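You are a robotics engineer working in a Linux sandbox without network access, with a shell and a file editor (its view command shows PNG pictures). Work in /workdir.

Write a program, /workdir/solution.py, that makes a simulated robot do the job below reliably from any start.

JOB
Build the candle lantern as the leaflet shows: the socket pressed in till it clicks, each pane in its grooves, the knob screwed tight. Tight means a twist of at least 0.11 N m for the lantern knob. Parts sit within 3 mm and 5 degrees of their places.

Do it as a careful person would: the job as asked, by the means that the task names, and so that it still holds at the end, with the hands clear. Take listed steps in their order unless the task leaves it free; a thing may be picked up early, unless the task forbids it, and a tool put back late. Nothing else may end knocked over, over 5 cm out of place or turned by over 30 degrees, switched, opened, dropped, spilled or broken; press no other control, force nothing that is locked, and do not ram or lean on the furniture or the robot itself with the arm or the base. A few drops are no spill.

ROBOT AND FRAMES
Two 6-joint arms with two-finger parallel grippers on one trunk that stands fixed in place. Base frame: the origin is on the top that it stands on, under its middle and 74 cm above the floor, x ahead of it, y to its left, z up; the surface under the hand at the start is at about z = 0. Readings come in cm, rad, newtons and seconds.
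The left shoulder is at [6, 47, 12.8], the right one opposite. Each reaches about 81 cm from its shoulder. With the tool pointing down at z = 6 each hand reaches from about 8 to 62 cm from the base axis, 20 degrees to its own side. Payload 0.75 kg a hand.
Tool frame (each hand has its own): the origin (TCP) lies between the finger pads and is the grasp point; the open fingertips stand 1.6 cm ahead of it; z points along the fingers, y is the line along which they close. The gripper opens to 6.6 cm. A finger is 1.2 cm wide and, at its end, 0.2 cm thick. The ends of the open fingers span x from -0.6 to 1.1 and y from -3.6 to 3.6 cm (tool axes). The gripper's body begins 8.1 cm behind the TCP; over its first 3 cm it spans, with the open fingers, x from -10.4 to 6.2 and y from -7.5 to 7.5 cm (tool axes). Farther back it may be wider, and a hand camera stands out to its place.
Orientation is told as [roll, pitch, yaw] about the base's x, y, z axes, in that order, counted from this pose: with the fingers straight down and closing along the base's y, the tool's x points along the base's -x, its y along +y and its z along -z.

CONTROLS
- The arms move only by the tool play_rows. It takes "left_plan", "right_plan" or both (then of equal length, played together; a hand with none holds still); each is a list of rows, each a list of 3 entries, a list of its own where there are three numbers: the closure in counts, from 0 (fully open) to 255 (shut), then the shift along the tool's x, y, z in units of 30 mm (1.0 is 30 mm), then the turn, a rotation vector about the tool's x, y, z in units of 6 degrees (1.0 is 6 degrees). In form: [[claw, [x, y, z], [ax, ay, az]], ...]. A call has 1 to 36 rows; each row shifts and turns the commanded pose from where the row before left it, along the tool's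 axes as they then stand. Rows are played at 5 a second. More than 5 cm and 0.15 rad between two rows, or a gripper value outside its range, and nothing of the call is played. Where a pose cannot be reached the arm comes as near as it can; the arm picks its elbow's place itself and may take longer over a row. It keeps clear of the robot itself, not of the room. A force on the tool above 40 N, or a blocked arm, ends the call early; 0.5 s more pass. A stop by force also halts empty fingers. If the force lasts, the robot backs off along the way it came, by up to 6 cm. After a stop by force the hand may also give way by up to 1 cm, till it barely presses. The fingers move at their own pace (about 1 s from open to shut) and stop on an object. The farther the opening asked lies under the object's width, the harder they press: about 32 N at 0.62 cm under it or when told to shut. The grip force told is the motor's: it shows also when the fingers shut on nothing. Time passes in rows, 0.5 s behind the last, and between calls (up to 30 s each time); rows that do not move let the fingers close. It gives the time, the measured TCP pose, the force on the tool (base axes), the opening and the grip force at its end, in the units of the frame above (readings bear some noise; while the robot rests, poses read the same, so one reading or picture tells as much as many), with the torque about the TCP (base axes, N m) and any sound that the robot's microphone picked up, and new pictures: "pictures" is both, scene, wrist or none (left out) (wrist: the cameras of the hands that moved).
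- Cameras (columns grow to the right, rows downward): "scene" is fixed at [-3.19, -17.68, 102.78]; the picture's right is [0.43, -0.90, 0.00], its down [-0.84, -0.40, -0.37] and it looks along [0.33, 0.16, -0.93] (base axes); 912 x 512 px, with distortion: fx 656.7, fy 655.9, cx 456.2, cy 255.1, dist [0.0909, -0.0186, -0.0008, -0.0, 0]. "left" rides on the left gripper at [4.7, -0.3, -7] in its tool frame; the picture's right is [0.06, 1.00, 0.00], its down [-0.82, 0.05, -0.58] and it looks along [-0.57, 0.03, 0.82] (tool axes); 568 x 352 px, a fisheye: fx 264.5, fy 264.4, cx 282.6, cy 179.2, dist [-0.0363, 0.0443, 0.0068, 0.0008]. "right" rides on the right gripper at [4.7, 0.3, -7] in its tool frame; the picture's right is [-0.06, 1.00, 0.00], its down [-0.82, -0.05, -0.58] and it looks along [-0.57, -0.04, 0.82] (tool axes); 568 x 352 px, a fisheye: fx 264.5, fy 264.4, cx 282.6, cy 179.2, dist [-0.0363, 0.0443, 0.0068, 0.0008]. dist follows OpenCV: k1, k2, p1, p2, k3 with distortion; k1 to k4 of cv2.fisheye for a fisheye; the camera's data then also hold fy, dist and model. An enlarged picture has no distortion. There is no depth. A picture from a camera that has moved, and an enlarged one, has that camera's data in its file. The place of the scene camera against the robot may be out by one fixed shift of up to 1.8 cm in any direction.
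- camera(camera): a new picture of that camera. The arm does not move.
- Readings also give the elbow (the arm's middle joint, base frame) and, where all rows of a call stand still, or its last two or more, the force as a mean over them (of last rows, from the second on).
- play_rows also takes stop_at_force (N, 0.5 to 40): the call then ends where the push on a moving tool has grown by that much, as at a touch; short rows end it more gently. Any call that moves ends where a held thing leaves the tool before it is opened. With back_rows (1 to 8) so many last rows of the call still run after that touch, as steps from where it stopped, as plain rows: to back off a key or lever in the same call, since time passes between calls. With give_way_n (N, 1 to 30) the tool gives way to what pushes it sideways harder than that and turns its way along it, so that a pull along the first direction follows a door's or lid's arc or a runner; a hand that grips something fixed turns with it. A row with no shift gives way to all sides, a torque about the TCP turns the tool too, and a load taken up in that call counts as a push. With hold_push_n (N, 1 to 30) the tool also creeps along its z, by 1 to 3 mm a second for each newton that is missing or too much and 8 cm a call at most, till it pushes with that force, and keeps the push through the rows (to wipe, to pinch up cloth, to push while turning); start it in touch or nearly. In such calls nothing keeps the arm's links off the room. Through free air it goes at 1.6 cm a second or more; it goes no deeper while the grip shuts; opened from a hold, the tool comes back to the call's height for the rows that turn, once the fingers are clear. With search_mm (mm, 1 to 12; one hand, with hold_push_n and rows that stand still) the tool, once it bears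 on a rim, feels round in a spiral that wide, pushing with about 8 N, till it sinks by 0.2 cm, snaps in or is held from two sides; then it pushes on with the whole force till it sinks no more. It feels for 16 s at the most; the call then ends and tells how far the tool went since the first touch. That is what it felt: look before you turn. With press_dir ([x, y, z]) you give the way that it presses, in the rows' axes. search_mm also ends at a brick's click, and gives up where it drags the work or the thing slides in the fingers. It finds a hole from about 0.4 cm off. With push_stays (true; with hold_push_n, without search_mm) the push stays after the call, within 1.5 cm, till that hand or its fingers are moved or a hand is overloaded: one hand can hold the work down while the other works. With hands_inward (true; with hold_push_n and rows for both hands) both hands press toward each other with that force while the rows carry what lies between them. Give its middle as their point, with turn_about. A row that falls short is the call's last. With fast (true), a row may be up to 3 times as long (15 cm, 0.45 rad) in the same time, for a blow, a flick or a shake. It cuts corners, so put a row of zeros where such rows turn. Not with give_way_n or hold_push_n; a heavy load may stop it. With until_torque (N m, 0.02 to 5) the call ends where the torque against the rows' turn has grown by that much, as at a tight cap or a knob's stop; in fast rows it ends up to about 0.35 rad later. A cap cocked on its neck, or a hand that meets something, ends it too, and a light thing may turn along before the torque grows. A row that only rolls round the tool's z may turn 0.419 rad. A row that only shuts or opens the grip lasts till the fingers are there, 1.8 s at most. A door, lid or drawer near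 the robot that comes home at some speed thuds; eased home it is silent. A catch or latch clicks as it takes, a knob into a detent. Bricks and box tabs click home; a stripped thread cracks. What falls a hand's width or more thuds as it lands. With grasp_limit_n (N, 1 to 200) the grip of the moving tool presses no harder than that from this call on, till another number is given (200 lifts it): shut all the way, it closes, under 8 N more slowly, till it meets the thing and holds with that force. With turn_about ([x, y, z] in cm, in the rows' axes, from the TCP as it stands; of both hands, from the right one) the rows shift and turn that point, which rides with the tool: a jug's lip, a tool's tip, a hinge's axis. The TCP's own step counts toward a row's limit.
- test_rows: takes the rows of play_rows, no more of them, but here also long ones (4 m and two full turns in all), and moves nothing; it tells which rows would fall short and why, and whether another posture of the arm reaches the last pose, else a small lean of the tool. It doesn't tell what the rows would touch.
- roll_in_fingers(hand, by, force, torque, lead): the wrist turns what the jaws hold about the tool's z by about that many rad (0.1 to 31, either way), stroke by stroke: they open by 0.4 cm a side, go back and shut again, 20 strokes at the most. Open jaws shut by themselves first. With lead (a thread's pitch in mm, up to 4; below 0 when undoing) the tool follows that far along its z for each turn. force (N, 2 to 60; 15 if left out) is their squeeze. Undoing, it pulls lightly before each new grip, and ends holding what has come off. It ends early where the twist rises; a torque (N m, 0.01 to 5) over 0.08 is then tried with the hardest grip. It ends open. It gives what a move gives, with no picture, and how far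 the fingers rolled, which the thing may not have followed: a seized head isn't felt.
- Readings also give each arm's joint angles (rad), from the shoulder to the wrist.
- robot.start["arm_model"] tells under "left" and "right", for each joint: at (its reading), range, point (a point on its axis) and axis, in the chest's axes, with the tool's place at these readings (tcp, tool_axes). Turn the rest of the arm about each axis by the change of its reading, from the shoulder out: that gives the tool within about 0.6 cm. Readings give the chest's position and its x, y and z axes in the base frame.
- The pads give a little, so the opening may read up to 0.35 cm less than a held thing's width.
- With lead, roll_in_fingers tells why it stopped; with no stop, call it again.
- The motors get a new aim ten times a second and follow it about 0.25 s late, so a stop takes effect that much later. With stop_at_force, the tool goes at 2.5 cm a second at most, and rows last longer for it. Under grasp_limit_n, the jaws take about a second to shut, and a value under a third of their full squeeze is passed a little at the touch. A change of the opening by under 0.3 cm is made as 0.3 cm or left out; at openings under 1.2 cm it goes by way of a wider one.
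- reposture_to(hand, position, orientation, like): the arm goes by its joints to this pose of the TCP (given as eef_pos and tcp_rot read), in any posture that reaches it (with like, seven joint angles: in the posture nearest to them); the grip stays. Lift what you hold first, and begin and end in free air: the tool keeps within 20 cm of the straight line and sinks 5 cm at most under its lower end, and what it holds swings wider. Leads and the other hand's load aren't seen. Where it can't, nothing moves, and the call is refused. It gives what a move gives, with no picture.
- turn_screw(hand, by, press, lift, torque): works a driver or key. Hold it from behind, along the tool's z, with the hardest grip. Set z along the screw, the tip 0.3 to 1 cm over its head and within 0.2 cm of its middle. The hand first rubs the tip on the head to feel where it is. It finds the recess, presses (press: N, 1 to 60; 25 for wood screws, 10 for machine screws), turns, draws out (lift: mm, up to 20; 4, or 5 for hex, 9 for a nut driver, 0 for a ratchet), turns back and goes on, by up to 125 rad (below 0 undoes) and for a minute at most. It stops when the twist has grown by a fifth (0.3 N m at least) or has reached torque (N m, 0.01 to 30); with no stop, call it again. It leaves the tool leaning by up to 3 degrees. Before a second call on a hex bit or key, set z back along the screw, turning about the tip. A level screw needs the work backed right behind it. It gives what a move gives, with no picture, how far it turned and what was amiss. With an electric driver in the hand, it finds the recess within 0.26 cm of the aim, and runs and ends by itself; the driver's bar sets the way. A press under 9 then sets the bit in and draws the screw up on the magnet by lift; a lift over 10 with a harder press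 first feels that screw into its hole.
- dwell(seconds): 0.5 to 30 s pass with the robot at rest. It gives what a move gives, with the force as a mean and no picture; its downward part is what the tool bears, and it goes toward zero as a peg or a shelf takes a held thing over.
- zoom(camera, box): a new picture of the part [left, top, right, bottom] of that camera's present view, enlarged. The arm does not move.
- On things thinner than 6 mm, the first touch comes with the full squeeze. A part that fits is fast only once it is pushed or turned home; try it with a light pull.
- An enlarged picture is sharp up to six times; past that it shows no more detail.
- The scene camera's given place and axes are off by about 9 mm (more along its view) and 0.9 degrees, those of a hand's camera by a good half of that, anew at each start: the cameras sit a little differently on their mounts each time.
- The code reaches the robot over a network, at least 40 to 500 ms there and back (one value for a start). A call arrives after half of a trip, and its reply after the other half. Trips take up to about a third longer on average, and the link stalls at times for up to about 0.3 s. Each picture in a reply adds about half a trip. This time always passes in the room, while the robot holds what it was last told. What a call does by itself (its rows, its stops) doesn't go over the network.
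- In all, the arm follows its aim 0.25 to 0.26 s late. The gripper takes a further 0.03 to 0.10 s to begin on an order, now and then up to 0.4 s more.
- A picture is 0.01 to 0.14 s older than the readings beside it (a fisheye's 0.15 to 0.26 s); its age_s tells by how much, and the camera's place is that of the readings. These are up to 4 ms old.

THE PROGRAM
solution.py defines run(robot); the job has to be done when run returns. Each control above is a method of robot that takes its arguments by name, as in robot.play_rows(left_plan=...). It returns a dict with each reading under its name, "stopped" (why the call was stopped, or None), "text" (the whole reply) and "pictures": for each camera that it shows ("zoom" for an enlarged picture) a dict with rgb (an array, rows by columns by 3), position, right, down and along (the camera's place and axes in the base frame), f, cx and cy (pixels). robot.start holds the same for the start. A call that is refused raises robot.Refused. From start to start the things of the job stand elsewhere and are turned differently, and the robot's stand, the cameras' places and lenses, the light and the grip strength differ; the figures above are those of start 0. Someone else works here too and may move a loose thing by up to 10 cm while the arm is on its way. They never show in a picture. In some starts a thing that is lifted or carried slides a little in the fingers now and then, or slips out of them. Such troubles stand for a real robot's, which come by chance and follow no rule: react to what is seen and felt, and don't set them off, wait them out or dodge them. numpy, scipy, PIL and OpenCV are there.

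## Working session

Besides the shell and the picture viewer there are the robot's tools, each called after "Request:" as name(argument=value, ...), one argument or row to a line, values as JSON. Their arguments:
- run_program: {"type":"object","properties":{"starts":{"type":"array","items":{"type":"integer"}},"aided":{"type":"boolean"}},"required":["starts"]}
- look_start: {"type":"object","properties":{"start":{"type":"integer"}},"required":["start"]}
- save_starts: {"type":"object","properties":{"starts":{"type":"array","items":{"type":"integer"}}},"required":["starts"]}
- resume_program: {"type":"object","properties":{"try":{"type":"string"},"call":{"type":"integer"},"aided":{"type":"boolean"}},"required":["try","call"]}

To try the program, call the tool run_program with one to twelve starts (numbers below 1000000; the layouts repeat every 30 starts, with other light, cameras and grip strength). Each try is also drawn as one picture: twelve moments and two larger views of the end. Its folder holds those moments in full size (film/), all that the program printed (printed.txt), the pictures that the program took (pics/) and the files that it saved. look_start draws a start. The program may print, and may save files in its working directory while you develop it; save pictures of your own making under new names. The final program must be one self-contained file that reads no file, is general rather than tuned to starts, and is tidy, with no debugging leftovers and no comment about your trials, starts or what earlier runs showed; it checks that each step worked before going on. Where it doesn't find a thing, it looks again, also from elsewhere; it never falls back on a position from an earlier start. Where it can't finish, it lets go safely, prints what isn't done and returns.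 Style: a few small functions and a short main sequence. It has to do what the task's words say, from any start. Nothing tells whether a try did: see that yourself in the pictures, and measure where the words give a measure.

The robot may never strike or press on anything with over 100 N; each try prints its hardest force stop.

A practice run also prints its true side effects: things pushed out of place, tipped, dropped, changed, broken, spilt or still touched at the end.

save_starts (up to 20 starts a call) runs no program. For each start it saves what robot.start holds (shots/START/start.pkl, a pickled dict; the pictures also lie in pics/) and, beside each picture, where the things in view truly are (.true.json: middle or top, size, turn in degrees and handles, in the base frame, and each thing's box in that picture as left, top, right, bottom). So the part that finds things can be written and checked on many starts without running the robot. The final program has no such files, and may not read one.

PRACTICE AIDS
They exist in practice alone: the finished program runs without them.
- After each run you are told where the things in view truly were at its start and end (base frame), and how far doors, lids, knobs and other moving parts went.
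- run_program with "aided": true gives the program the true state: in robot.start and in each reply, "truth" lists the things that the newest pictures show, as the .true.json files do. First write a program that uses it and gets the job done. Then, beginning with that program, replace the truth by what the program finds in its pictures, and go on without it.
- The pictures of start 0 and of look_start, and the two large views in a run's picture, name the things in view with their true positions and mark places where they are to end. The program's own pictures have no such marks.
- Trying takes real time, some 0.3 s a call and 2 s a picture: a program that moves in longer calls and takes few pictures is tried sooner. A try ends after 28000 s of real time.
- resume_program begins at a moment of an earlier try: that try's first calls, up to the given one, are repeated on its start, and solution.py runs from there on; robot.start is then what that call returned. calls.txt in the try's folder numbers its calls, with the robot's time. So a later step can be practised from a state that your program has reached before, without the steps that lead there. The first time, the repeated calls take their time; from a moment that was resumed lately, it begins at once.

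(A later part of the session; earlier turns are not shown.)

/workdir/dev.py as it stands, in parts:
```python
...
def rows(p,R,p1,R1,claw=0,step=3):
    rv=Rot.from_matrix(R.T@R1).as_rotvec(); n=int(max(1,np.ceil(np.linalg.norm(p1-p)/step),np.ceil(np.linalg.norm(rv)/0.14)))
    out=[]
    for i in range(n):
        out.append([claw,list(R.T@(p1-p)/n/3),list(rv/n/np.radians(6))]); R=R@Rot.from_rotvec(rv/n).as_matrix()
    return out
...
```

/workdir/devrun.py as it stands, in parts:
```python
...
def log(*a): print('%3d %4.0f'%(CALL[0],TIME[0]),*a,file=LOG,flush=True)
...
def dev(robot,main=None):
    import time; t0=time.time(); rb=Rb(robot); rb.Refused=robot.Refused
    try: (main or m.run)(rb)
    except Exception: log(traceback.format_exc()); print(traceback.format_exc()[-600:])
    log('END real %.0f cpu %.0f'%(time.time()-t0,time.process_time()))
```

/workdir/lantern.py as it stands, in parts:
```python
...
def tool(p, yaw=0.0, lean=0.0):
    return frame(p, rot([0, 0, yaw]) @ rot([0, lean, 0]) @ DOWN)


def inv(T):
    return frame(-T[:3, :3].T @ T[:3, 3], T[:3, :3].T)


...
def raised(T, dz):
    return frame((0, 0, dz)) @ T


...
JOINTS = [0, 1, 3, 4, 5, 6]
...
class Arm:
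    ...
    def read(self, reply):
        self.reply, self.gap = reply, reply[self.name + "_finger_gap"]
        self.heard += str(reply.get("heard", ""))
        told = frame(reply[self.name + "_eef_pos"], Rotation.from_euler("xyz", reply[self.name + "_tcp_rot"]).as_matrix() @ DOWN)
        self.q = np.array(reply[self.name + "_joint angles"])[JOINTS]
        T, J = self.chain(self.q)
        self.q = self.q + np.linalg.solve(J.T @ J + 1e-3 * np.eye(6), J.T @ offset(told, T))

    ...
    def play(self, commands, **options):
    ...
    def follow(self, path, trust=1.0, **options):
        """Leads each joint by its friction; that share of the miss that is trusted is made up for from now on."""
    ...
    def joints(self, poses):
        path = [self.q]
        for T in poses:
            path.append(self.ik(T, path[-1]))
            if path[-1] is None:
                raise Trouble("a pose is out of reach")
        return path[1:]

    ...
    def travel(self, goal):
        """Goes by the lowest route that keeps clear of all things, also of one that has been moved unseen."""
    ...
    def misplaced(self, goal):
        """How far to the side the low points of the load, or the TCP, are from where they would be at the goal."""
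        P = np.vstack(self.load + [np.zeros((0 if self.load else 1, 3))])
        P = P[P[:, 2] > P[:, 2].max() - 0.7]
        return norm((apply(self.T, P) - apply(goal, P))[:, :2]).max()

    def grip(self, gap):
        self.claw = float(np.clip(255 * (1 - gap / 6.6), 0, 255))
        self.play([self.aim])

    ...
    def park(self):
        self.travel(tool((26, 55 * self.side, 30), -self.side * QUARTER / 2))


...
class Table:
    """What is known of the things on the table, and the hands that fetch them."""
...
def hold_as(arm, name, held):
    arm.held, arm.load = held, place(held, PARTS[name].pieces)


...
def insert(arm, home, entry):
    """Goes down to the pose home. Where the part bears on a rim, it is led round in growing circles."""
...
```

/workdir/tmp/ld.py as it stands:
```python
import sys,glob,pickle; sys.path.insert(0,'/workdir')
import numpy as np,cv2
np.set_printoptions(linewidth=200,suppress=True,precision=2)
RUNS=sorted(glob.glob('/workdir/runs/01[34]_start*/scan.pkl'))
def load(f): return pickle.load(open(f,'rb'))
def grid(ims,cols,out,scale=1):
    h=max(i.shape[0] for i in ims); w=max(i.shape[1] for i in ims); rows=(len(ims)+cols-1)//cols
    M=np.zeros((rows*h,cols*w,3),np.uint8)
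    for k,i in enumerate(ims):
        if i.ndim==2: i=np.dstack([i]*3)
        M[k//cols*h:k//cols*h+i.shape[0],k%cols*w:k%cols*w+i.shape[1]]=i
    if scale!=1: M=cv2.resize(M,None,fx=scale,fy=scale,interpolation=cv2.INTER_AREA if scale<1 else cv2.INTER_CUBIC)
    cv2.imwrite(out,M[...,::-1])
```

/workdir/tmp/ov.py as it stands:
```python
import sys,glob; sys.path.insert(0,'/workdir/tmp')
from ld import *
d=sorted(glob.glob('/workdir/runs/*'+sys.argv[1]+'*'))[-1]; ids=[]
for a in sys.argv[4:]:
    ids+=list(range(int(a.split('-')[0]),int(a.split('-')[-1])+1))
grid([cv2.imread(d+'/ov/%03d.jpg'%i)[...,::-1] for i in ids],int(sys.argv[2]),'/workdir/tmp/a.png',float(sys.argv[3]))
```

```bash
cd /workdir; tail -qn1 runs/028*/log.txt; grep -h -E "TROUBLE|STOPPED|DEPTH|SOUND|TEXT|PICK" runs/028_start60/log.txt | cut -c1-170 | paste -sd'|' | sed 's/  */ /g'; echo; grep -B12 -A14 TROUBLE runs/028_start60/log.txt | cut -c1-200
```

```text
561 1178 END real 1120 cpu 31
464  895 END real 730 cpu 28
114  236 END real 172 cpu 21
 39 76 PICK base left [18.67 3.05 0. ]| 52 108 PICK socket right [31. -2.17 -0. ]| 67 139 PICK socket left [15.58 0.07 -0. ]| 93 186 SOUND heard: snap| 93 186 DEPTH -0.06|101 197 PICK candle left [36.01 5.57 -0. ]|135 256 DEPTH -0.02|137 259 PICK post 1 left [25.77 34.31 0.5 ]|162 301 DEPTH 0.17|164 304 PICK post 2 left [25.75 29.71 0.5 ]|183 342 DEPTH -0.09|185 345 PICK post 3 left [25.72 25.11 0.5 ]|209 392 DEPTH -0.06|211 395 PICK post 4 left [25.7 20.51 0.5 ]|231 427 DEPTH -0.05|233 431 PICK pane 1 left [38.87 34.09 0.5 ]|266 485 DEPTH -0.05|268 489 PICK pane 2 left [38.86 29.49 0.5 ]|307 553 DEPTH -0.05|309 557 PICK pane 3 left [38.85 24.89 0.5 ]|336 602 DEPTH 0.31|338 605 PICK pane 4 left [38.84 20.29 0.5 ]|377 672 DEPTH -0.01|379 675 PICK crown right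 [ 24.01 -26.51 0. ]|394 704 PICK crown left [20.87 -0.03 -0. ]|419 753 DEPTH -0.10|421 757 PICK roof right [ 24.42 -44.1 -0. ]|431 776 STOPPED play_rows stopped in row 5 (right hand): the held thing left the tool; the commanded pose is now the measured one|431 776 TROUBLE roof Trouble('a part slipped from the fingers') right [ 24.66 -44.15 7.08] 0.49|436 782 PICK roof right [ 24.64 -44.12 -0. ]|449 803 PICK roof left [20.73 -0.03 0. ]|473 847 DEPTH 0.08|475 850 PICK cowl right [ 44.14 -25.47 -0. ]|490 880 PICK cowl left [15.46 0.18 0. ]|510 915 DEPTH 0.15|512 918 PICK knob right [37.56 -6.45 0. ]|527 948 PICK knob left [14.45 0.12 0. ]|555 996 DEPTH -0.11|556 1066 TEXT roll_in_fingers fingers rolled: 18.326 | strokes: 7|557 1132 TEXT roll_in_fingers fingers rolled: 15.882 | strokes: 6|558 1171 STOPPED roll_in_fingers the twist at the wrist rose to the torque asked for|558 1171 TEXT roll_in_fingers fingers rolled: 4.049 | strokes: 4 | stopped: the twist at the wrist rose to the torque asked for

418  752  push left miss [ 0.01 -0.06 -0.02] F [0.4, -1.1, 1.1]
419  753  push left miss [ 0.   -0.13  0.3 ] F [-0.3, -0.5, 12.1]
419  753 DEPTH -0.10
421  757 SAVED roof call 421
421  757 PICK roof right [ 24.42 -44.1   -0.  ]
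425  769 fit#78 measure roof p [ 24.37 -44.17   0.01] d [-0.05 -0.07  0.01] [0.3  0.68 0.  ] match 1.00 seen 1.00 f 532 (568, 568)
425  769  lean right [3.   0.17]
427  772  land right n 1 miss 0.018 dz -0.09
428  772 fit#79 measure roof p [ 24.42 -44.18  -0.06] d [-0.13  0.07 -0.06] [-0.04 -0.02 -0.11] match 1.00 seen 0.89 f 352 (568, 568)
429  774  push right miss [-0.07  0.01  0.07] F [-0.2, 0.1, 1.3]
430  775  grip right 3.07 33.0 [ 24.57 -44.29   4.57]
431  776 STOPPED play_rows stopped in row 5 (right hand): the held thing left the tool; the commanded pose is now the measured one
431  776 TROUBLE roof Trouble('a part slipped from the fingers') right [ 24.66 -44.15   7.08] 0.49
431  776 SAVED trouble431 call 431
433  779  push right miss [-0.06 -0.03  0.09] F [1.3, 0.4, -2.5]
436  782 PICK roof right [ 24.64 -44.12  -0.  ]
439  786 fit#80 measure roof p [ 24.57 -44.19  -0.04] d [-0.07 -0.07 -0.04] [-0.11  0.02 -0.02] match 1.00 seen 1.00 f 535 (568, 568)
439  786  lean right [3.1  0.13]
441  789  land right n 1 miss 0.071 dz -0.10
442  789 fit#81 measure roof p [ 24.49 -44.03  -0.02] d [-0.09  0.13  0.03] [ 0.03 -0.05 -0.06] match 1.00 seen 0.89 f 351 (568, 568)
443  790  push right miss [0.02 0.03 0.06] F [0.4, 0.5, 2.9]
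444  791  grip right 3.07 33.5 [ 24.71 -44.07   4.55]
447  801  push right miss [ 0.22 -0.05  0.65] F [0.5, -1.1, 12.1]
449  803 PICK roof left [20.73 -0.03  0.  ]
453  817 fit#82 measure roof p [21.02  0.19  0.13] d [0.29 0.21 0.13] [ 0.49  0.16 -3.  ] match 1.00 seen 1.00 f 492 (568, 568)
453  817  lean left [ 1.05 -2.28]
456  822  land left n 2 miss 0.078 dz 0.01
```

View /workdir/runs/028_start60/film.png

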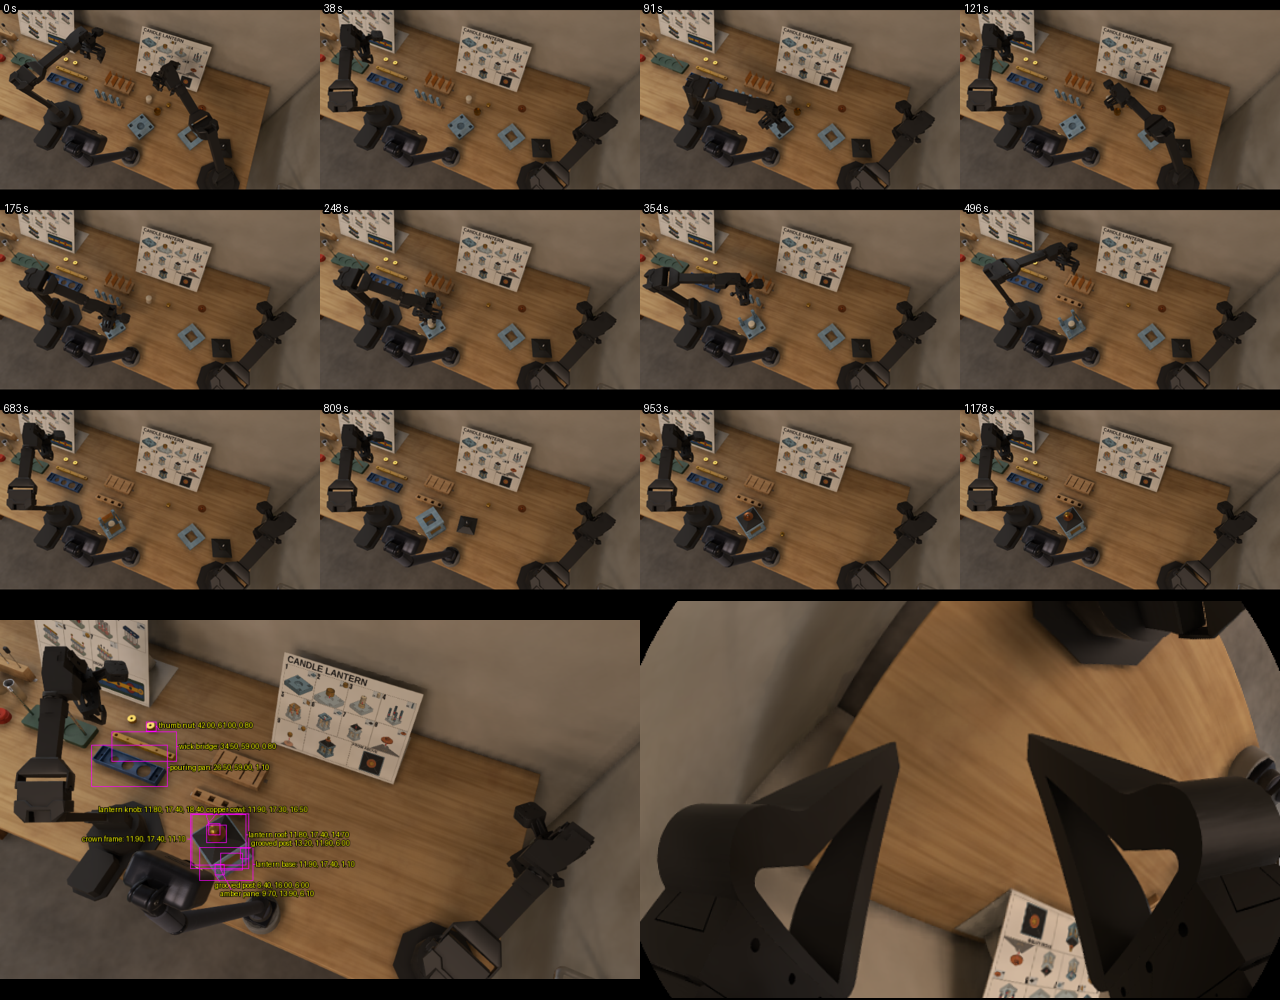

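```bash
cd /workdir && sed -n '/PICK post 4/,/SAVED trouble/p' runs/028_start61/log.txt | grep -v -E "lean|SAVED" | cut -c1-175 | sed 's/  */ /g' | awk 'NR>12' | head -90
```

```text
298 600 push left miss [ 0.08 -0.02 0.38] F [0.3, 0.5, 13.4]
298 600 DEPTH -0.02
300 602 PICK pane 1 left [38.57 19.08 0.5 ]
303 608 fit#54 measure pane 1 p [38.69 18.27 0.47] d [ 0.12 -0.81 -0.03] [-2.42 -0.82 0.85] match 0.74 seen 1.00 f 648 (568, 568)
305 612 land left n 1 miss 0.036 dz 0.10
306 613 push left miss [-0.03 0.09 -0.01] F [0.5, 0.1, 2.0]
307 615 grip left 0.19 32.7 [38.97 18.68 7.83]
310 624 fit#55 inspect pane 1 p [0.17 0.01 0.05] d [0.17 0.01 0.05] [-0.14 0.42 -0.36] match 0.86 seen 0.62 f 484 (568, 568)
311 624 fit#56 sight p [12.26 16.3 -0.12] d [-0.08 -0.57 -0.02] [-0.21 -0. -0.24] match 0.83 seen 0.99 f 455 (568, 568)
317 637 land left n 6 miss 0.244 dz 0.06
318 637 fit#57 sight p [12.38 16.61 -0.04] d [0.12 0.23 0.06] [ 0.07 -0.09 0.06] match 0.78 seen 0.79 f 495 (568, 568)
321 643 land left n 3 miss 0.059 dz -0.07
322 643 fit#58 sight p [12.34 16.58 -0.01] d [-0.01 -0. 0.03] [-0.02 0.06 -0.03] match 0.87 seen 0.79 f 497 (568, 568)
328 656 land left n 6 miss 0.126 dz -0.01
329 656 fit#59 sight p [12.39 16.58 -0.02] d [ 0.03 -0. -0.01] [-0.01 0.03 0.02] match 0.86 seen 0.79 f 500 (568, 568)
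335 669 land left n 6 miss 0.110 dz 0.02
336 669 fit#60 sight p [12.37 16.61 -0. ] d [-0.03 0.03 0.02] [ 0.06 0.02 -0.03] match 0.81 seen 0.78 f 499 (568, 568)
337 670 push left miss [-0.08 -0.09 0.03] F [1.1, -0.1, 1.5]
338 672 push left miss [-0.14 -0.13 -0.01] F [-0.9, -0.5, 1.9]
339 674 push left miss [-0.2 -0.06 -0.01] F [0.4, -0.9, 1.5]
340 676 push left miss [-0.16 -0.07 0.03] F [0.3, -0.3, 1.2]
341 678 push left miss [-0.11 -0.03 0.01] F [0.4, -0.4, 1.9]
342 680 push left miss [0.1 0. 0.01] F [0.2, -0.9, 1.6]
343 682 push left miss [ 0.09 -0.11 0.25] F [1.1, 1.1, 12.6]
343 682 DEPTH -0.15
345 684 PICK pane 2 left [38.83 14.48 0.5 ]
348 693 fit#61 measure pane 2 p [38.45 14.3 0.54] d [-0.38 -0.19 0.04] [-1.44 0.27 0.6 ] match 0.82 seen 1.00 f 658 (568, 568)
350 697 land left n 1 miss 0.044 dz -0.15
351 699 push left miss [ 0.05 0.03 -0.05] F [0.9, -1.0, 2.1]
352 700 grip left 0.17 33.0 [38.72 14.32 8.03]
355 705 fit#62 inspect pane 2 p [ 0.14 -0.01 0.03] d [ 0.14 -0.01 0.03] [-0.29 -0.23 -0.56] match 0.93 seen 0.62 f 489 (568, 568)
356 705 fit#63 sight p [12.98 16.39 0.04] d [ 0.61 -0.2 0.04] [-0.2 0.16 -0.08] match 0.81 seen 0.99 f 455 (568, 568)
360 714 land left n 4 miss 0.048 dz -0.14
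361 714 fit#64 sight p [12.81 16.66 0.01] d [-0.22 0.19 0. ] [ 0.08 0.05 -0.03] match 0.80 seen 0.80 f 500 (568, 568)
366 725 land left n 5 miss 0.046 dz -0.13
367 725 fit#65 sight p [12.85 16.65 0.01] d [ 0.02 0.02 -0. ] [ 0.04 -0.03 0.05] match 0.81 seen 0.79 f 503 (568, 568)
372 735 land left n 5 miss 0.055 dz 0.08
373 735 fit#66 sight p [12.86 16.62 0.03] d [ 0.02 -0.02 0.02] [-0.07 0.04 -0.12] match 0.82 seen 0.79 f 507 (568, 568)
377 744 land left n 4 miss 0.070 dz -0.06
378 744 fit#67 sight p [12.83 16.68 0.02] d [-0.05 0.03 -0.01] [0.12 0.04 0.09] match 0.78 seen 0.78 f 500 (568, 568)
379 746 push left miss [ 0.21 -0.1 0.59] F [-0.5, -1.2, 14.2]
383 758 push left miss [ 0.25 -0.13 0.6 ] F [-0.8, 0.5, 8.8]
384 760 push left miss [ 0.07 -0.04 0.51] F [-1.2, 0.7, 8.0]
385 762 push left miss [ 0.07 -0.09 0.46] F [-1.1, 0.9, 8.3]
386 764 push left miss [ 0.04 -0.02 0.35] F [-0.9, 0.8, 6.6]
387 766 push left miss [ 0.08 -0.03 0.47] F [-1.2, 0.4, 5.5]
388 768 push left miss [ 0.1 -0.04 0.26] F [-0.3, 0.1, 5.6]
388 768 DEPTH -0.14
390 770 PICK pane 3 left [39.08 9.89 0.5 ]
393 776 fit#68 measure pane 3 p [38.51 9.75 0.55] d [-0.56 -0.14 0.05] [-1.36 0.13 0.46] match 0.72 seen 1.00 f 634 (568, 568)
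396 781 land left n 2 miss 0.109 dz 0.07
397 783 push left miss [-0.06 0.03 0.01] F [0.7, -0.8, 1.7]
398 784 grip left 0.17 32.8 [38.68 9.78 8.05]
401 793 fit#69 inspect pane 3 p [ 0.13 -0.01 -0.04] d [ 0.13 -0.01 -0.04] [-0.2 0.04 -0.35] match 0.97 seen 0.63 f 490 (568, 568)
402 793 fit#70 sight p [13.13 17.11 0. ] d [ 0.28 0.47 -0.02] [ 0.58 -0.53 -0.9 ] match 0.60 seen 0.87 f 444 (568, 568)
408 806 land left n 6 miss 0.067 dz 0.16
409 806 fit#71 sight p [12.95 16.6 0.04] d [ 0.01 -0.31 0.07] [ 0.04 -0.03 0.01] match 0.59 seen 0.89 f 480 (568, 568)
415 819 land left n 6 miss 0.017 dz 0.03
416 819 fit#72 sight p [12.9 16.59 0.04] d [-0.04 0. -0. ] [ 0.05 -0.05 0.08] match 0.61 seen 0.89 f 474 (568, 568)
417 821 push left miss [ 0.19 -0.11 0.03] F [-0.3, -1.1, 1.3]
418 823 push left miss [-0. -0.05 -0.05] F [0.9, -0.8, 1.6]
419 825 push left miss [ 0.13 -0.01 -0.02] F [0.4, -0.8, 1.6]
420 826 push left miss [ 0.22 -0.03 0.06] F [0.4, -0.8, 4.8]
421 828 push left miss [ 0.29 -0.14 0.24] F [1.0, 0.1, 6.8]
422 830 push left miss [ 0.27 -0.07 0.18] F [0.7, -0.9, 7.7]
423 832 push left miss [ 0.23 -0.11 0.33] F [1.6, 0.3, 14.2]
423 832 DEPTH -0.07
425 834 PICK pane 4 left [39.33 5.3 0.5 ]
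428 843 fit#73 measure pane 4 p [38.6 4.54 0.59] d [-0.73 -0.76 0.09] [-2.48 -0.3 0.55] match 0.60 seen 1.00 f 647 (568, 568)
432 851 land left n 3 miss 0.041 dz -0.01
433 853 push left miss [ 0. -0.05 0.27] F [1.3, -0.9, 1.9]
434 854 push left miss [-0.1 0.07 -0. ] F [1.5, -2.8, 1.4]
435 856 grip left 0.21 32.9 [38.82 4.89 7.74]
438 862 fit#74 inspect pane 4 p [ 0.19 -0. 0.06] d [ 0.19 -0. 0.06] [-0.2 0.04 -0.33] match 0.86 seen 0.62 f 478 (568, 568)
439 862 fit#75 sight p [12.23 16.93 -0.21] d [-0.65 0.36 -0.25] [1.37 0.58 4.17] match 0.48 seen 0.88 f 425 (568, 568)
439 862 TROUBLE pane 4 Trouble('the lantern is not seen') left [ 8.56 9.89 20.06] 0.17
```

```bash
cd /workdir && grep -v -E "lean|SAVED|calibrate" runs/028_start62/log.txt | cut -c1-220 | sed 's/  */ /g' | grep -E "PICK|TROUBLE|where|STOP"
```

```text
 34 55 where {'posts': [20.7, 21.7], 'panes': [34.0, 21.8], 'base': [13.1, -10.0], 'socket': [21.3, 10.1], 'candle': [14.4, 15.3], 'crown': [26.1, -30.7], 'roof': [25.0, -52.0], 'cowl': [30.3, 1.0], 'knob': [31.8, -11.
 39 81 where {'posts': [20.5, 21.7], 'panes': [33.8, 21.6], 'base': [13.5, -10.3], 'socket': [21.8, 9.6], 'candle': [14.2, 15.2], 'crown': [26.3, -31.3], 'roof': [24.5, -52.3], 'cowl': [30.2, 0.8], 'knob': [31.7, -11.5
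 39 81 PICK base left [ 13.48 -10.34 0. ]
 54 118 PICK socket left [21.83 9.56 -0. ]
 68 146 PICK socket left [22.04 6.89 -0. ]
 79 171 STOPPED play_rows stopped in row 6 (left hand): the held thing left the tool; the commanded pose is now the measured one
 79 171 TROUBLE socket Trouble('a part slipped from the fingers') left [21.38 6.75 12.95] 3.06
 84 179 PICK socket left [21.59 6.68 -0. ]
 98 203 PICK socket left [22.04 6.88 0. ]
```

```bash
cd /workdir && python tmp/ov.py 028_start61 3 0.95 60 62 67 70 72 75
```

```text
(no output)
```

View /workdir/tmp/a.png

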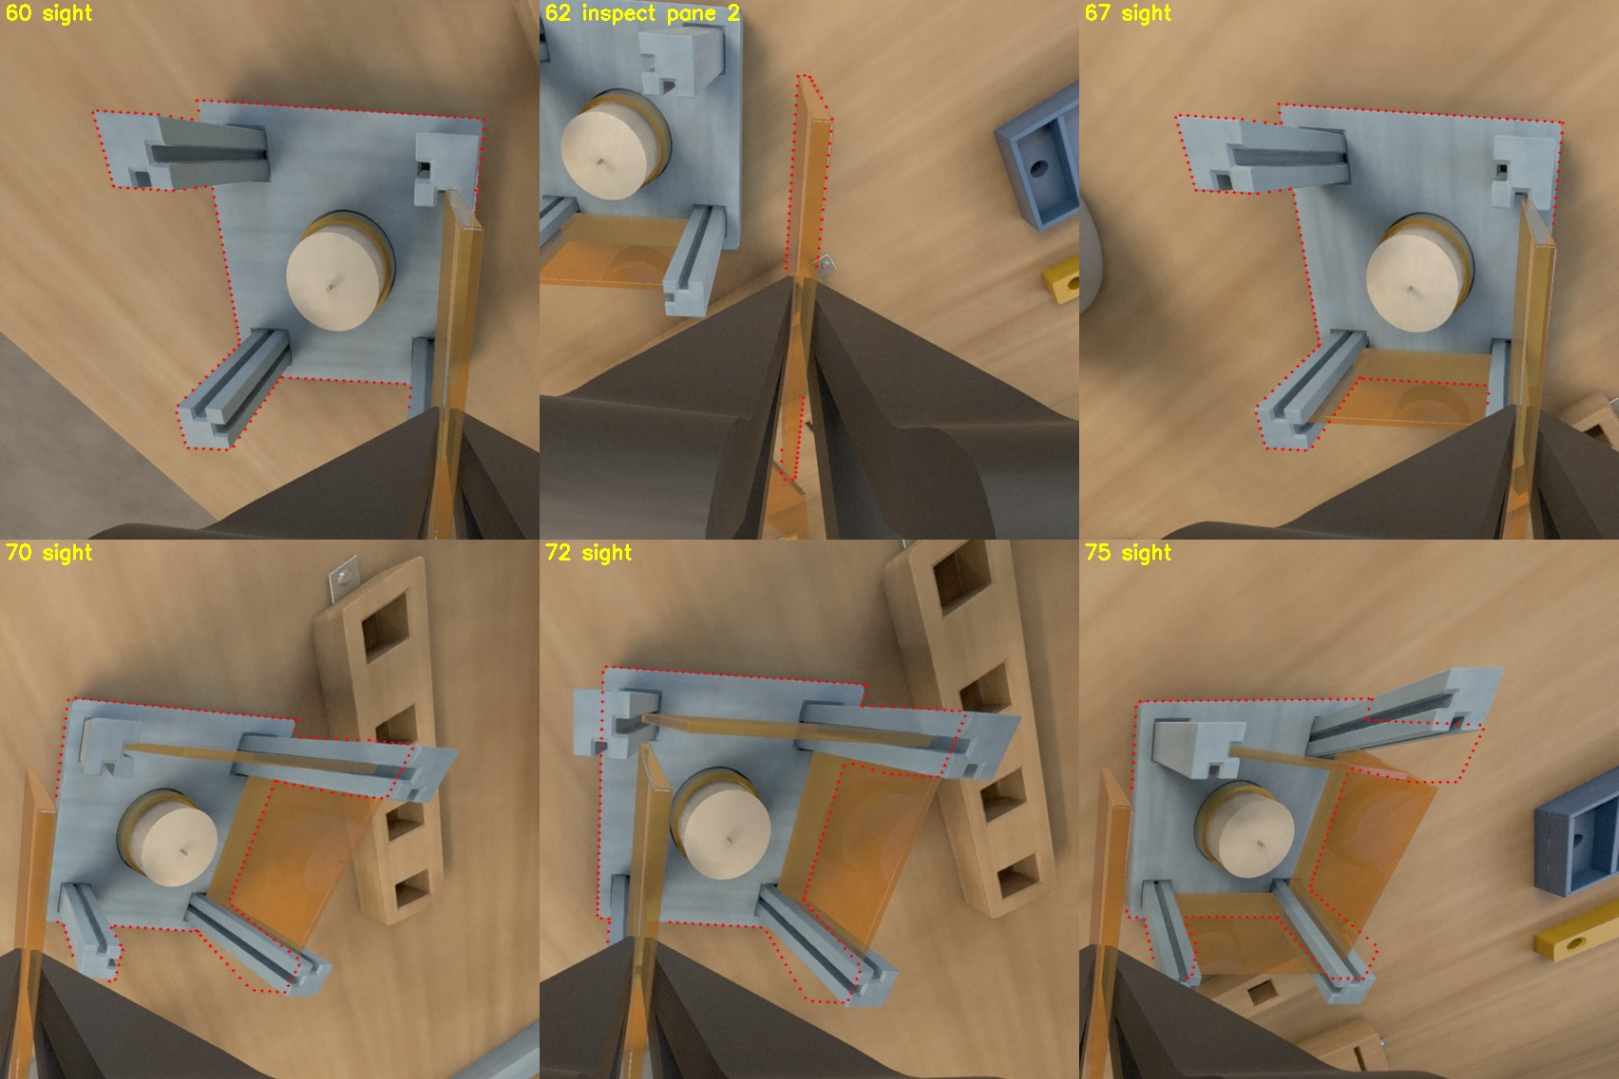

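```bash
cd /workdir
cat > solution.py <<'EOF'
import sys; sys.path.insert(0,'/workdir')
from devrun import *
from lantern import *
def main(robot):
    t=Table(robot); L,R=t.arms; R.park(); L.grip(0)
    hold_as(L,'pane',inv(tool((0,0,7.6))))
    for p,yaw in (((12,12.5,19),-0.55),((12,13,24),-2.1)):
        G=tool(p,yaw); L.travel(raised(G,1.2))
        start,end,low=L.joints([raised(G,1.2),G,raised(G,-1.1)])
        log('dq',(end-start)*1e3,(low-end)*1e3,'elbow',L.reply['left_elbow'])
        for bias in ([8,0,0,15,0,15],[8,25,0,15,0,15],[8,-25,0,15,0,15]):
            s=start+np.array(bias)/1e3; log('bias',bias)
            for k in range(5):
                L.follow([(L.q+s)/2,s,s]+list(np.linspace(s,end,4)[1:]),1.0 if k==0 else 0)
                e1=(L.q-end)*1e3; m1=L.misplaced(G); q1=L.q; a=L.aim
                L.play([a+(low-end)*x for x in (.33,.67,1,1)])
                log('land',e1.round(1),'%.2f'%m1,'cont',((L.q-q1-(low-end))*1e3).round(1),'%.2f'%L.misplaced(raised(G,-1.1)))
                L.aim=L.aim
def run(robot): dev(robot,main)
EOF
```

```text
(no output)
```

Request:
run_program(
  starts=[61],
)

```text
start 61: the program ran to its end; ended at 122 s after 64 calls; force stops 0; side effects: none; picture: runs/029_start61/film.png
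truly, at the start (base frame, cm): lantern base middle [48.2, -49.7, 1.1], turned -88.0 degrees; votive candle middle [39.0, -6.4, 2.9], turned 11.0 degrees; grooved post middle [25.5, 18.9, 5.5], turned 90.0 degrees; amber pane middle [38.5, 18.8, 4.4], turned 0.0 degrees; grooved post middle [25.5, 14.3, 5.5], turned 90.0 degrees; amber pane middle [38.5, 14.4, 4.4], turned 0.0 degrees; grooved post middle [25.5, 9.7, 5.5], turned 90.0 degrees; amber pane middle [38.5, 9.8, 4.4], turned 0.0 degrees; grooved post middle [25.5, 5.1, 5.5], turned 90.0 degrees; amber pane middle [38.5, 5.0, 4.4], turned 0.0 degrees; crown frame middle [32.9, -21.3, 0.9], turned -152.0 degrees; lantern roof middle [21.4, -59.9, 3.4], turned 9.0 degrees; copper cowl middle [19.5, -24.2, 0.8], turned -115.0 degrees; candle socket middle [23.7, -6.0, 1.3], turned -11.0 degrees; lantern knob middle [16.4, -14.4, 1.2], turned 37.0 degrees; lantern leaflet middle [60.1, -15.7, 13.3], turned -86.0 degrees
truly, at the end (base frame, cm): lantern base middle [48.2, -49.7, 1.1], turned -88.0 degrees; votive candle middle [39.0, -6.4, 2.9], turned 11.0 degrees; grooved post middle [25.5, 18.9, 5.5], turned 90.0 degrees; amber pane middle [38.5, 18.8, 4.4], turned 0.0 degrees; grooved post middle [25.5, 14.3, 5.5], turned 90.0 degrees; amber pane middle [38.5, 14.4, 4.4], turned 0.0 degrees; grooved post middle [25.5, 9.7, 5.5], turned 90.0 degrees; amber pane middle [38.5, 9.8, 4.4], turned 0.0 degrees; grooved post middle [25.5, 5.1, 5.5], turned 90.0 degrees; amber pane middle [38.5, 5.0, 4.4], turned 0.0 degrees; crown frame middle [32.9, -21.3, 0.9], turned -152.0 degrees; lantern roof middle [21.4, -59.9, 3.4], turned 9.0 degrees; copper cowl middle [19.5, -24.2, 0.8], turned -115.0 degrees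; candle socket middle [23.7, -6.0, 1.3], turned -11.0 degrees; lantern knob middle [16.4, -14.4, 1.2], turned 37.0 degrees; pouring pan middle [26.5, 44.0, 1.1], turned -90.0 degrees
```

```bash
cd /workdir && cat runs/029*/log.txt | cut -c10-150
```

```text
 grip left 0.0 24.6 [28.79 -0.77 21.68]
dq [  0.01   4.41  35.02   0.   -39.44  -0.01] [ -0.     5.39  30.73   0.   -36.12  -0.02] elbow [6.78, 42.2, 43.0]
bias [8, 0, 0, 15, 0, 15]
land [-2.1  3.4  0.  -1.3 -1.9  3. ] 0.13 cont [-1.1 -1.1  3.   1.3 -3.4 -1.3] 0.13
land [ 0.4 -0.1  2.5 -3.5 -1.5 -4.1] 0.11 cont [ 1.1  4.7 -8.2 -0.   3.6  1.2] 0.14
land [ 2.7  3.4 -2.7  0.2  2.1 -0.3] 0.11 cont [-0.3 -1.5 -3.3 -0.2  2.  -0.3] 0.12
land [ 4.7  6.7 -3.5 -1.3 -1.7  3.9] 0.20 cont [-1.2  3.1 -6.8 -0.   3.7 -1.2] 0.27
land [-2.1 -0.3 -2.3 -3.  -0.  -3.7] 0.17 cont [ 1.2  2.2 -1.2 -0.  -0.9  1.3] 0.18
bias [8, 25, 0, 15, 0, 15]
land [ 4.5 -1.  -4.8 -3.   3.2  4.9] 0.10 cont [ 0.1 -7.5  2.4 -0.7 -4.8  0.3] 0.15
land [-2.   2.6 -0.7  3.6 -1.4 -5.5] 0.07 cont [-0.9 -6.7  2.1 -0.2  0.3 -1. ] 0.02
land [-0.9  2.1 -0.4 -0.  -1.6 -5.9] 0.07 cont [-2.  -5.4 -1.1  0.5  2.9 -2.1] 0.10
land [ 0.3  5.4 -6.7 -2.7  4.3  0.7] 0.11 cont [-0.8 -6.   6.7 -0.2 -3.6 -0.7] 0.10
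land [-3.1 -4.7  8.9  5.7 -4.5 -4.9] 0.16 cont [ 0.6 -5.  -5.2 -1.2  2.5  1.7] 0.05
bias [8, -25, 0, 15, 0, 15]
land [-1.8  4.7  1.2 -1.8 -0.8  0.5] 0.12 cont [-0.2  4.2 -8.7 -0.   4.5 -0.1] 0.17
land [ 3.3  2.6 -1.3  1.2 -5.5 -1.9] 0.26 cont [-3.   2.8 -7.8 -1.2  9.3 -2.8] 0.20
land [ 5.2 -2.2 -0.5  1.3  1.1  0. ] 0.23 cont [-4.1  1.  -3.5  0.   2.6 -4.2] 0.10
land [-0.3  3.9 -7.3  5.6  1.6 -6. ] 0.25 cont [-0.7 -2.5  3.6  0.  -1.1 -0.9] 0.17
land [ 0.8 -1.8  0.1  2.8  1.5 -2.6] 0.12 cont [-0.4 -0.8  3.3 -1.3 -1.  -0.3] 0.14
dq [ -0.    -2.04  42.41   0.   -40.37   0.02] [  0.    -0.45  37.2    0.   -36.74   0.02] elbow [6.81, 42.48, 42.99]
bias [8, 0, 0, 15, 0, 15]
land [-5.  -9.4  0.5  5.6 -0.7 -5.8] 0.03 cont [ 0.6 -1.1  3.6 -1.5 -3.8  0.4] 0.04
land [ 7.7  3.6 -2.2 -7.3  4.2  7.5] 0.08 cont [-1.6  1.  -5.2 -0.   4.1 -2.4] 0.02
land [-1.   1.9 -0.8 -6.1  3.  -2.2] 0.21 cont [ 0.3 -1.2  2.7  0.5 -3.7  2.5] 0.18
land [-1.4  5.7 -1.9 -2.8  5.6 -0.5] 0.15 cont [ 1.6 -0.  -1.  -0.2 -1.8  1.7] 0.08
land [ 3.4  1.8  4.9 -3.  -0.1  4.3] 0.13 cont [-4.4  1.  -9.8  0.4  5.2 -5.4] 0.11
bias [8, 25, 0, 15, 0, 15]
land [ 2.1  2.8  0.4 -1.1  1.1  2.1] 0.05 cont [-2.4 -1.1 -0.7 -1.5  0.5 -0.4] 0.09
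land [ 2.1  3.1 -2.3 -4.7  1.7  5.9] 0.08 cont [-2.8 -0.2 -3.7 -0.2  1.1 -2.7] 0.20
land [ 3.3  5.7 -8.6 -4.7  5.4  7.2] 0.11 cont [-1.3  0.8 -1.6 -0.   0.8 -1.2] 0.15
land [ 0.4  4.7 -8.1  0.   3.4  7.4] 0.16 cont [-5.1 -2.5  2.5 -0.  -0.1 -5.1] 0.20
land [-1.4  2.  -8.3 -3.6  5.9  3.4] 0.18 cont [ 0.2 -2.9  4.1  0.  -1.1  0.3] 0.16
bias [8, -25, 0, 15, 0, 15]
land [ 0.   5.4 -6.2 -6.8  4.2  4.8] 0.22 cont [-0.1  3.4  1.1  0.  -4.5  0.2] 0.27
land [ 1.9  5.6 -2.8  6.4 -2.6  1. ] 0.29 cont [-2.3  0.9  3.6 -1.1 -0.2 -4.6] 0.15
land [ 0.7  2.1  1.2  3.8 -0.1  0.9] 0.13 cont [ 0.   4.1 -5.8 -0.   1.6 -0.1] 0.17
land [-0.6  2.   1.4  4.2 -3.7 -5.5] 0.13 cont [-0.5  1.5 -0.7  0.9  1.3 -0.7] 0.12
land [ 2.4  2.   0.4  1.3 -3.9  0.4] 0.16 cont [ 0.2  1.5 -2.1 -1.3  2.1  3.2] 0.14
END real 58 cpu 1
```

```bash
cd /workdir && cat > solution.py <<'EOF'
import sys; sys.path.insert(0,'/workdir')
from devrun import *
from lantern import *
def main(robot):
    t=Table(robot); L,R=t.arms; R.park(); L.grip(0)
    hold_as(L,'pane',inv(tool((0,0,7.6))))
    for p,yaw in (((12,12.5,19),-0.55),):
        G=tool(p,yaw); L.travel(raised(G,1.2))
        start,end,low=L.joints([raised(G,1.2),G,raised(G,-1.1)])
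        for bias in ([8,0,0,15,0,15],[8,25,0,15,0,15],[8,-25,0,15,0,15]):
            s=start+np.array(bias)/1e3; log('bias',bias)
            for k in range(6):
                L.follow([(L.q+s)/2,s,s]+list(np.linspace(s,end,4)[1:]),1.0 if k==0 else 0)
                r=L.reply; raw=np.array(r['left_joint angles'])[JOINTS]
                log('raw',((raw-end)*1e3).round(1),'ref-raw',((L.q-raw)*1e3).round(1),r['left_eef_pos'],r['left_tcp_rot'])
                if k==5:
                    for j in range(3):
                        L.read(robot.dwell(seconds=0.5)); r=L.reply; raw=np.array(r['left_joint angles'])[JOINTS]
                        log('  dw',((raw-end)*1e3).round(1),'ref-raw',((L.q-raw)*1e3).round(1),r['left_eef_pos'],r['left_tcp_rot'])
def run(robot): dev(robot,main)
EOF
```

```text
(no output)
```

Request:
run_program(
  starts=[61],
)

```text
start 61: the program ran to its end; ended at 57 s after 30 calls; force stops 0; side effects: none; picture: runs/030_start61/film.png
truly, at the start (base frame, cm): lantern base middle [48.2, -49.7, 1.1], turned -88.0 degrees; votive candle middle [39.0, -6.4, 2.9], turned 11.0 degrees; grooved post middle [25.5, 18.9, 5.5], turned 90.0 degrees; amber pane middle [38.5, 18.8, 4.4], turned 0.0 degrees; grooved post middle [25.5, 14.3, 5.5], turned 90.0 degrees; amber pane middle [38.5, 14.4, 4.4], turned 0.0 degrees; grooved post middle [25.5, 9.7, 5.5], turned 90.0 degrees; amber pane middle [38.5, 9.8, 4.4], turned 0.0 degrees; grooved post middle [25.5, 5.1, 5.5], turned 90.0 degrees; amber pane middle [38.5, 5.0, 4.4], turned 0.0 degrees; crown frame middle [32.9, -21.3, 0.9], turned -152.0 degrees; lantern roof middle [21.4, -59.9, 3.4], turned 9.0 degrees; copper cowl middle [19.5, -24.2, 0.8], turned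 -115.0 degrees; candle socket middle [23.7, -6.0, 1.3], turned -11.0 degrees; lantern knob middle [16.4, -14.4, 1.2], turned 37.0 degrees; lantern leaflet middle [60.1, -15.7, 13.3], turned -86.0 degrees
truly, at the end (base frame, cm): lantern base middle [48.2, -49.7, 1.1], turned -88.0 degrees; votive candle middle [39.0, -6.4, 2.9], turned 11.0 degrees; grooved post middle [25.5, 18.9, 5.5], turned 90.0 degrees; amber pane middle [38.5, 18.8, 4.4], turned 0.0 degrees; grooved post middle [25.5, 14.3, 5.5], turned 90.0 degrees; amber pane middle [38.5, 14.4, 4.4], turned 0.0 degrees; grooved post middle [25.5, 9.7, 5.5], turned 90.0 degrees; amber pane middle [38.5, 9.8, 4.4], turned 0.0 degrees; grooved post middle [25.5, 5.1, 5.5], turned 90.0 degrees; amber pane middle [38.5, 5.0, 4.4], turned 0.0 degrees; crown frame middle [32.9, -21.3, 0.9], turned -152.0 degrees; lantern roof middle [21.4, -59.9, 3.4], turned 9.0 degrees; copper cowl middle [19.5, -24.2, 0.8], turned -115.0 degrees; candle socket middle [23.7, -6.0, 1.3], turned -11.0 degrees; lantern knob middle [16.4, -14.4, 1.2], turned 37.0 degrees; pouring pan middle [26.5, 44.0, 1.1], turned -90.0 degrees
```

```bash
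cd /workdir && cat runs/030*/log.txt | cut -c10-170
```

```text
 grip left 0.0 24.6 [28.92 -0.89 20.38]
bias [8, 0, 0, 15, 0, 15]
raw [-3.7  1.5  5.5 -3.7 -6.1 -4.8] ref-raw [-0.9 -1.3  0.6  0.8 -0.1 -0.4] [12.21, 12.56, 18.81] [0.002, -0.002, -0.551]
raw [ 1.3  1.5 -2.5  1.3 -1.1  2.2] ref-raw [ 0.6 -0.4  1.1  0.  -0.2 -0.5] [11.92, 12.42, 19.0] [-0.002, 0.0, -0.55]
raw [ 2.3  3.5 -2.5  1.3  3.9  2.2] ref-raw [ 0.4  0.5 -1.9  0.4  0.6  0.3] [11.88, 12.44, 18.99] [0.002, 0.004, -0.55]
raw [ 6.3 -1.5  0.5  1.3  0.9  5.2] ref-raw [ 0.4 -0.4  0.7  0.  -1.7 -0.7] [11.74, 12.48, 19.03] [-0.002, 0.0, -0.552]
raw [ 2.3  3.5 -4.5  1.3  3.9  2.2] ref-raw [ 1.  -0.1 -0.2 -1.1  0.2 -0.9] [11.89, 12.43, 19.02] [0.002, 0.002, -0.552]
raw [ 6.3  5.5 -9.5 -0.7  9.9  7.2] ref-raw [ 0.3 -0.6  0.2  1.  -1.4  1.3] [11.78, 12.38, 19.1] [0.003, 0.003, -0.548]
TEXT dwell 
  dw [ 6.3  6.5 -9.5 -0.7  9.9  7.2] ref-raw [ 0.2 -1.7  1.5  1.  -2.5  1.3] [11.78, 12.39, 19.07] [0.003, 0.003, -0.548]
TEXT dwell 
  dw [ 6.3  6.5 -8.5 -0.7  7.9  7.2] ref-raw [ 0.4 -0.5  0.4 -0.3 -0.1  1.6] [11.8, 12.39, 19.03] [0.005, 0.003, -0.548]
TEXT dwell 
  dw [ 6.3  6.5 -8.5 -0.7  7.9  7.2] ref-raw [ 0.1 -0.7  1.2 -0.3 -0.8  1.3] [11.81, 12.4, 19.01] [0.005, 0.003, -0.548]
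bias [8, 25, 0, 15, 0, 15]
raw [ 4.3  5.5 -9.5 -0.7  3.9  5.2] ref-raw [ 1.5  0.1  0.2 -0.6  1.3  0.8] [11.85, 12.32, 19.08] [0.002, 0.0, -0.55]
raw [ 1.3 -0.5  0.5  1.3  0.9  2.2] ref-raw [ 0.3  0.5 -0.6  0.2  0.4 -0.8] [11.91, 12.51, 19.0] [0.0, 0.002, -0.55]
raw [-2.7 -1.5 -2.5  1.3  3.9  2.2] ref-raw [ 0.3 -1.4  0.9  0.  -0.9 -0.8] [12.05, 12.55, 19.15] [-0.002, 0.0, -0.546]
raw [-0.7 -0.5 -1.5 -0.7  0.9  2.2] ref-raw [-0.  -0.5  1.3  0.7  0.3 -0.9] [12.02, 12.53, 19.04] [0.0, 0.0, -0.548]
raw [-3.7 -5.5  4.5  2.3 -4.1 -1.8] ref-raw [ 0.6  0.8 -0.1  1.   0.5  2.2] [12.03, 12.57, 19.03] [-0.005, 0.0, -0.546]
raw [-0.7 -5.5  4.5 -0.7 -3.1 -4.8] ref-raw [-0.4  1.  -1.3  0.5  1.5  0.6] [12.03, 12.58, 19.06] [-0.002, -0.002, -0.553]
TEXT dwell 
  dw [-2.7 -5.5  4.5 -0.7 -3.1 -4.8] ref-raw [ 0.8  0.5 -0.7 -0.2  0.7 -0. ] [12.07, 12.59, 19.06] [-0.002, -0.003, -0.553]
TEXT dwell 
  dw [-2.7 -5.5  5.5 -0.7 -3.1 -4.8] ref-raw [ 0.8  0.2 -1.  -0.2  0.4 -0.1] [12.07, 12.6, 19.05] [-0.002, -0.003, -0.553]
TEXT dwell 
  dw [-2.7 -5.5  5.5 -0.7 -3.1 -4.8] ref-raw [-0.1 -1.1  0.5  1.1 -1.3 -1. ] [12.07, 12.61, 19.05] [-0.004, -0.003, -0.553]
bias [8, -25, 0, 15, 0, 15]
raw [-0.7 -1.5  4.5 -0.7 -4.1  2.2] ref-raw [ 0.7 -0.7  0.1  0.5 -1.1 -0.2] [12.0, 12.52, 18.94] [-0.002, -0.002, -0.548]
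raw [-5.7  1.5 -4.5  2.3  5.9 -4.8] ref-raw [-1.4  0.5  0.8  1.4 -0.9 -0.8] [12.17, 12.53, 19.04] [0.0, 0.005, -0.548]
raw [-0.7  3.5 -2.5 -0.7  0.9 -1.8] ref-raw [ 0.4  0.2 -0.2 -0.7 -0.4 -0.4] [12.05, 12.43, 18.95] [0.002, 0.0, -0.552]
raw [-3.7  3.5 -1.5 -2.7  0.9 -4.8] ref-raw [ 0.1  0.2 -0.2  1.5  1.4 -0.7] [12.15, 12.51, 18.92] [0.004, 0.002, -0.552]
raw [-3.7 -0.5 -2.5  1.3  3.9 -2.8] ref-raw [ 0.8 -0.1 -0.6 -1.3 -0.3 -0.1] [12.1, 12.52, 19.11] [0.0, 0.0, -0.55]
raw [-5.7 -0.5  5.5  1.3 -6.1 -2.8] ref-raw [ 0.9  0.3  0.1 -0.6 -0.1 -0.1] [12.15, 12.54, 18.84] [-0.001, 0.0, -0.548]
TEXT dwell 
  dw [-5.7  1.5  5.5  1.3 -6.1 -2.8] ref-raw [ 0.4 -0.5  0.   0.2  0.9 -0.8] [12.15, 12.55, 18.8] [0.0, 0.002, -0.548]
TEXT dwell 
  dw [-5.7  1.5  5.5  1.3 -6.1 -2.8] ref-raw [ 0.4 -0.1  0.2  0.2  0.3 -0.7] [12.15, 12.54, 18.78] [0.0, 0.002, -0.548]
TEXT dwell 
  dw [-5.7  1.5  7.5  1.3 -8.1 -2.8] ref-raw [ 0.4 -0.3 -0.8  0.2  1.6 -0.8] [12.15, 12.55, 18.76] [0.0, 0.002, -0.548]
END real 26 cpu 0
```

```bash
cd /workdir && cat > solution.py <<'EOF'
import sys; sys.path.insert(0,'/workdir')
from devrun import *
from lantern import *
def main(robot):
    t=Table(robot); L,R=t.arms; R.park(); L.grip(0)
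    G=tool((12,12.5,19),-0.55); L.travel(G); end=L.joints([G])[0]
    def go(tag,rows,n=6):
        log(tag)
        for k in range(n):
            rr=rows() if callable(rows) else rows
            L.read(robot.play_rows(left_plan=[[255,[x/3 for x in r[:3]],[x/np.radians(6) for x in r[3:]]] for r in rr]))
            r=L.reply; raw=np.array(r['left_joint angles'])[JOINTS]
            log('raw',((raw-end)*1e3).round(1),r['left_eef_pos'],r['left_tcp_rot'])
    Z=[0]*6; dz=lambda z:[0,0,z,0,0,0]
    go('T1 vertical',[dz(-.6),dz(-.6),Z,dz(.3),dz(.3),dz(.6),Z])
    go('T2 lateral',[[.6,.6,-.6,0,0,0],dz(-.6),Z,[-.3,-.3,.3,0,0,0],[-.3,-.3,.3,0,0,0],dz(.6),Z])
    def rnd():
        a=np.random.uniform(-.2,.2,3); return [list(np.r_[a+[.6,.6,-.6],0,0,0]),list(np.r_[-a+[0,0,-.6],0,0,0]),Z,[-.3,-.3,.3,0,0,0],[-.3,-.3,.3,0,0,0],dz(.6),Z]
    go('T3 random',rnd)
    go('T4 rot',[[0,0,0,.02,0,0],dz(-1.2),Z,dz(1.2),[0,0,0,-.02,0,0],Z])
    go('T5 tiny x .01 each x10',[[.01,0,0,0,0,0]]*10,4)
    go('T6 x .04 each x10',[[.04,0,0,0,0,0]]*10,3)
    go('T7 tiny rot .0003 each x20',[[0,0,0,0,0,.0003]]*20,4)
def run(robot): dev(robot,main)
EOF
```

```text
(no output)
```

Request:
run_program(
  starts=[61],
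)

```text
start 61: the program ran to its end; ended at 95 s after 38 calls; force stops 0; side effects: none; picture: runs/031_start61/film.png
truly, at the start (base frame, cm): lantern base middle [48.2, -49.7, 1.1], turned -88.0 degrees; votive candle middle [39.0, -6.4, 2.9], turned 11.0 degrees; grooved post middle [25.5, 18.9, 5.5], turned 90.0 degrees; amber pane middle [38.5, 18.8, 4.4], turned 0.0 degrees; grooved post middle [25.5, 14.3, 5.5], turned 90.0 degrees; amber pane middle [38.5, 14.4, 4.4], turned 0.0 degrees; grooved post middle [25.5, 9.7, 5.5], turned 90.0 degrees; amber pane middle [38.5, 9.8, 4.4], turned 0.0 degrees; grooved post middle [25.5, 5.1, 5.5], turned 90.0 degrees; amber pane middle [38.5, 5.0, 4.4], turned 0.0 degrees; crown frame middle [32.9, -21.3, 0.9], turned -152.0 degrees; lantern roof middle [21.4, -59.9, 3.4], turned 9.0 degrees; copper cowl middle [19.5, -24.2, 0.8], turned -115.0 degrees; candle socket middle [23.7, -6.0, 1.3], turned -11.0 degrees; lantern knob middle [16.4, -14.4, 1.2], turned 37.0 degrees; lantern leaflet middle [60.1, -15.7, 13.3], turned -86.0 degrees
truly, at the end (base frame, cm): lantern base middle [48.2, -49.7, 1.1], turned -88.0 degrees; votive candle middle [39.0, -6.4, 2.9], turned 11.0 degrees; grooved post middle [25.5, 18.9, 5.5], turned 90.0 degrees; amber pane middle [38.5, 18.8, 4.4], turned 0.0 degrees; grooved post middle [25.5, 14.3, 5.5], turned 90.0 degrees; amber pane middle [38.5, 14.4, 4.4], turned 0.0 degrees; grooved post middle [25.5, 9.7, 5.5], turned 90.0 degrees; amber pane middle [38.5, 9.8, 4.4], turned 0.0 degrees; grooved post middle [25.5, 5.1, 5.5], turned 90.0 degrees; amber pane middle [38.5, 5.0, 4.4], turned 0.0 degrees; crown frame middle [32.9, -21.3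, 0.9], turned -152.0 degrees; lantern roof middle [21.4, -59.9, 3.4], turned 9.0 degrees; copper cowl middle [19.5, -24.2, 0.8], turned -115.0 degrees; candle socket middle [23.7, -6.0, 1.3], turned -11.0 degrees; lantern knob middle [16.4, -14.4, 1.2], turned 37.0 degrees; pouring pan middle [26.5, 44.0, 1.1], turned -90.0 degrees
```

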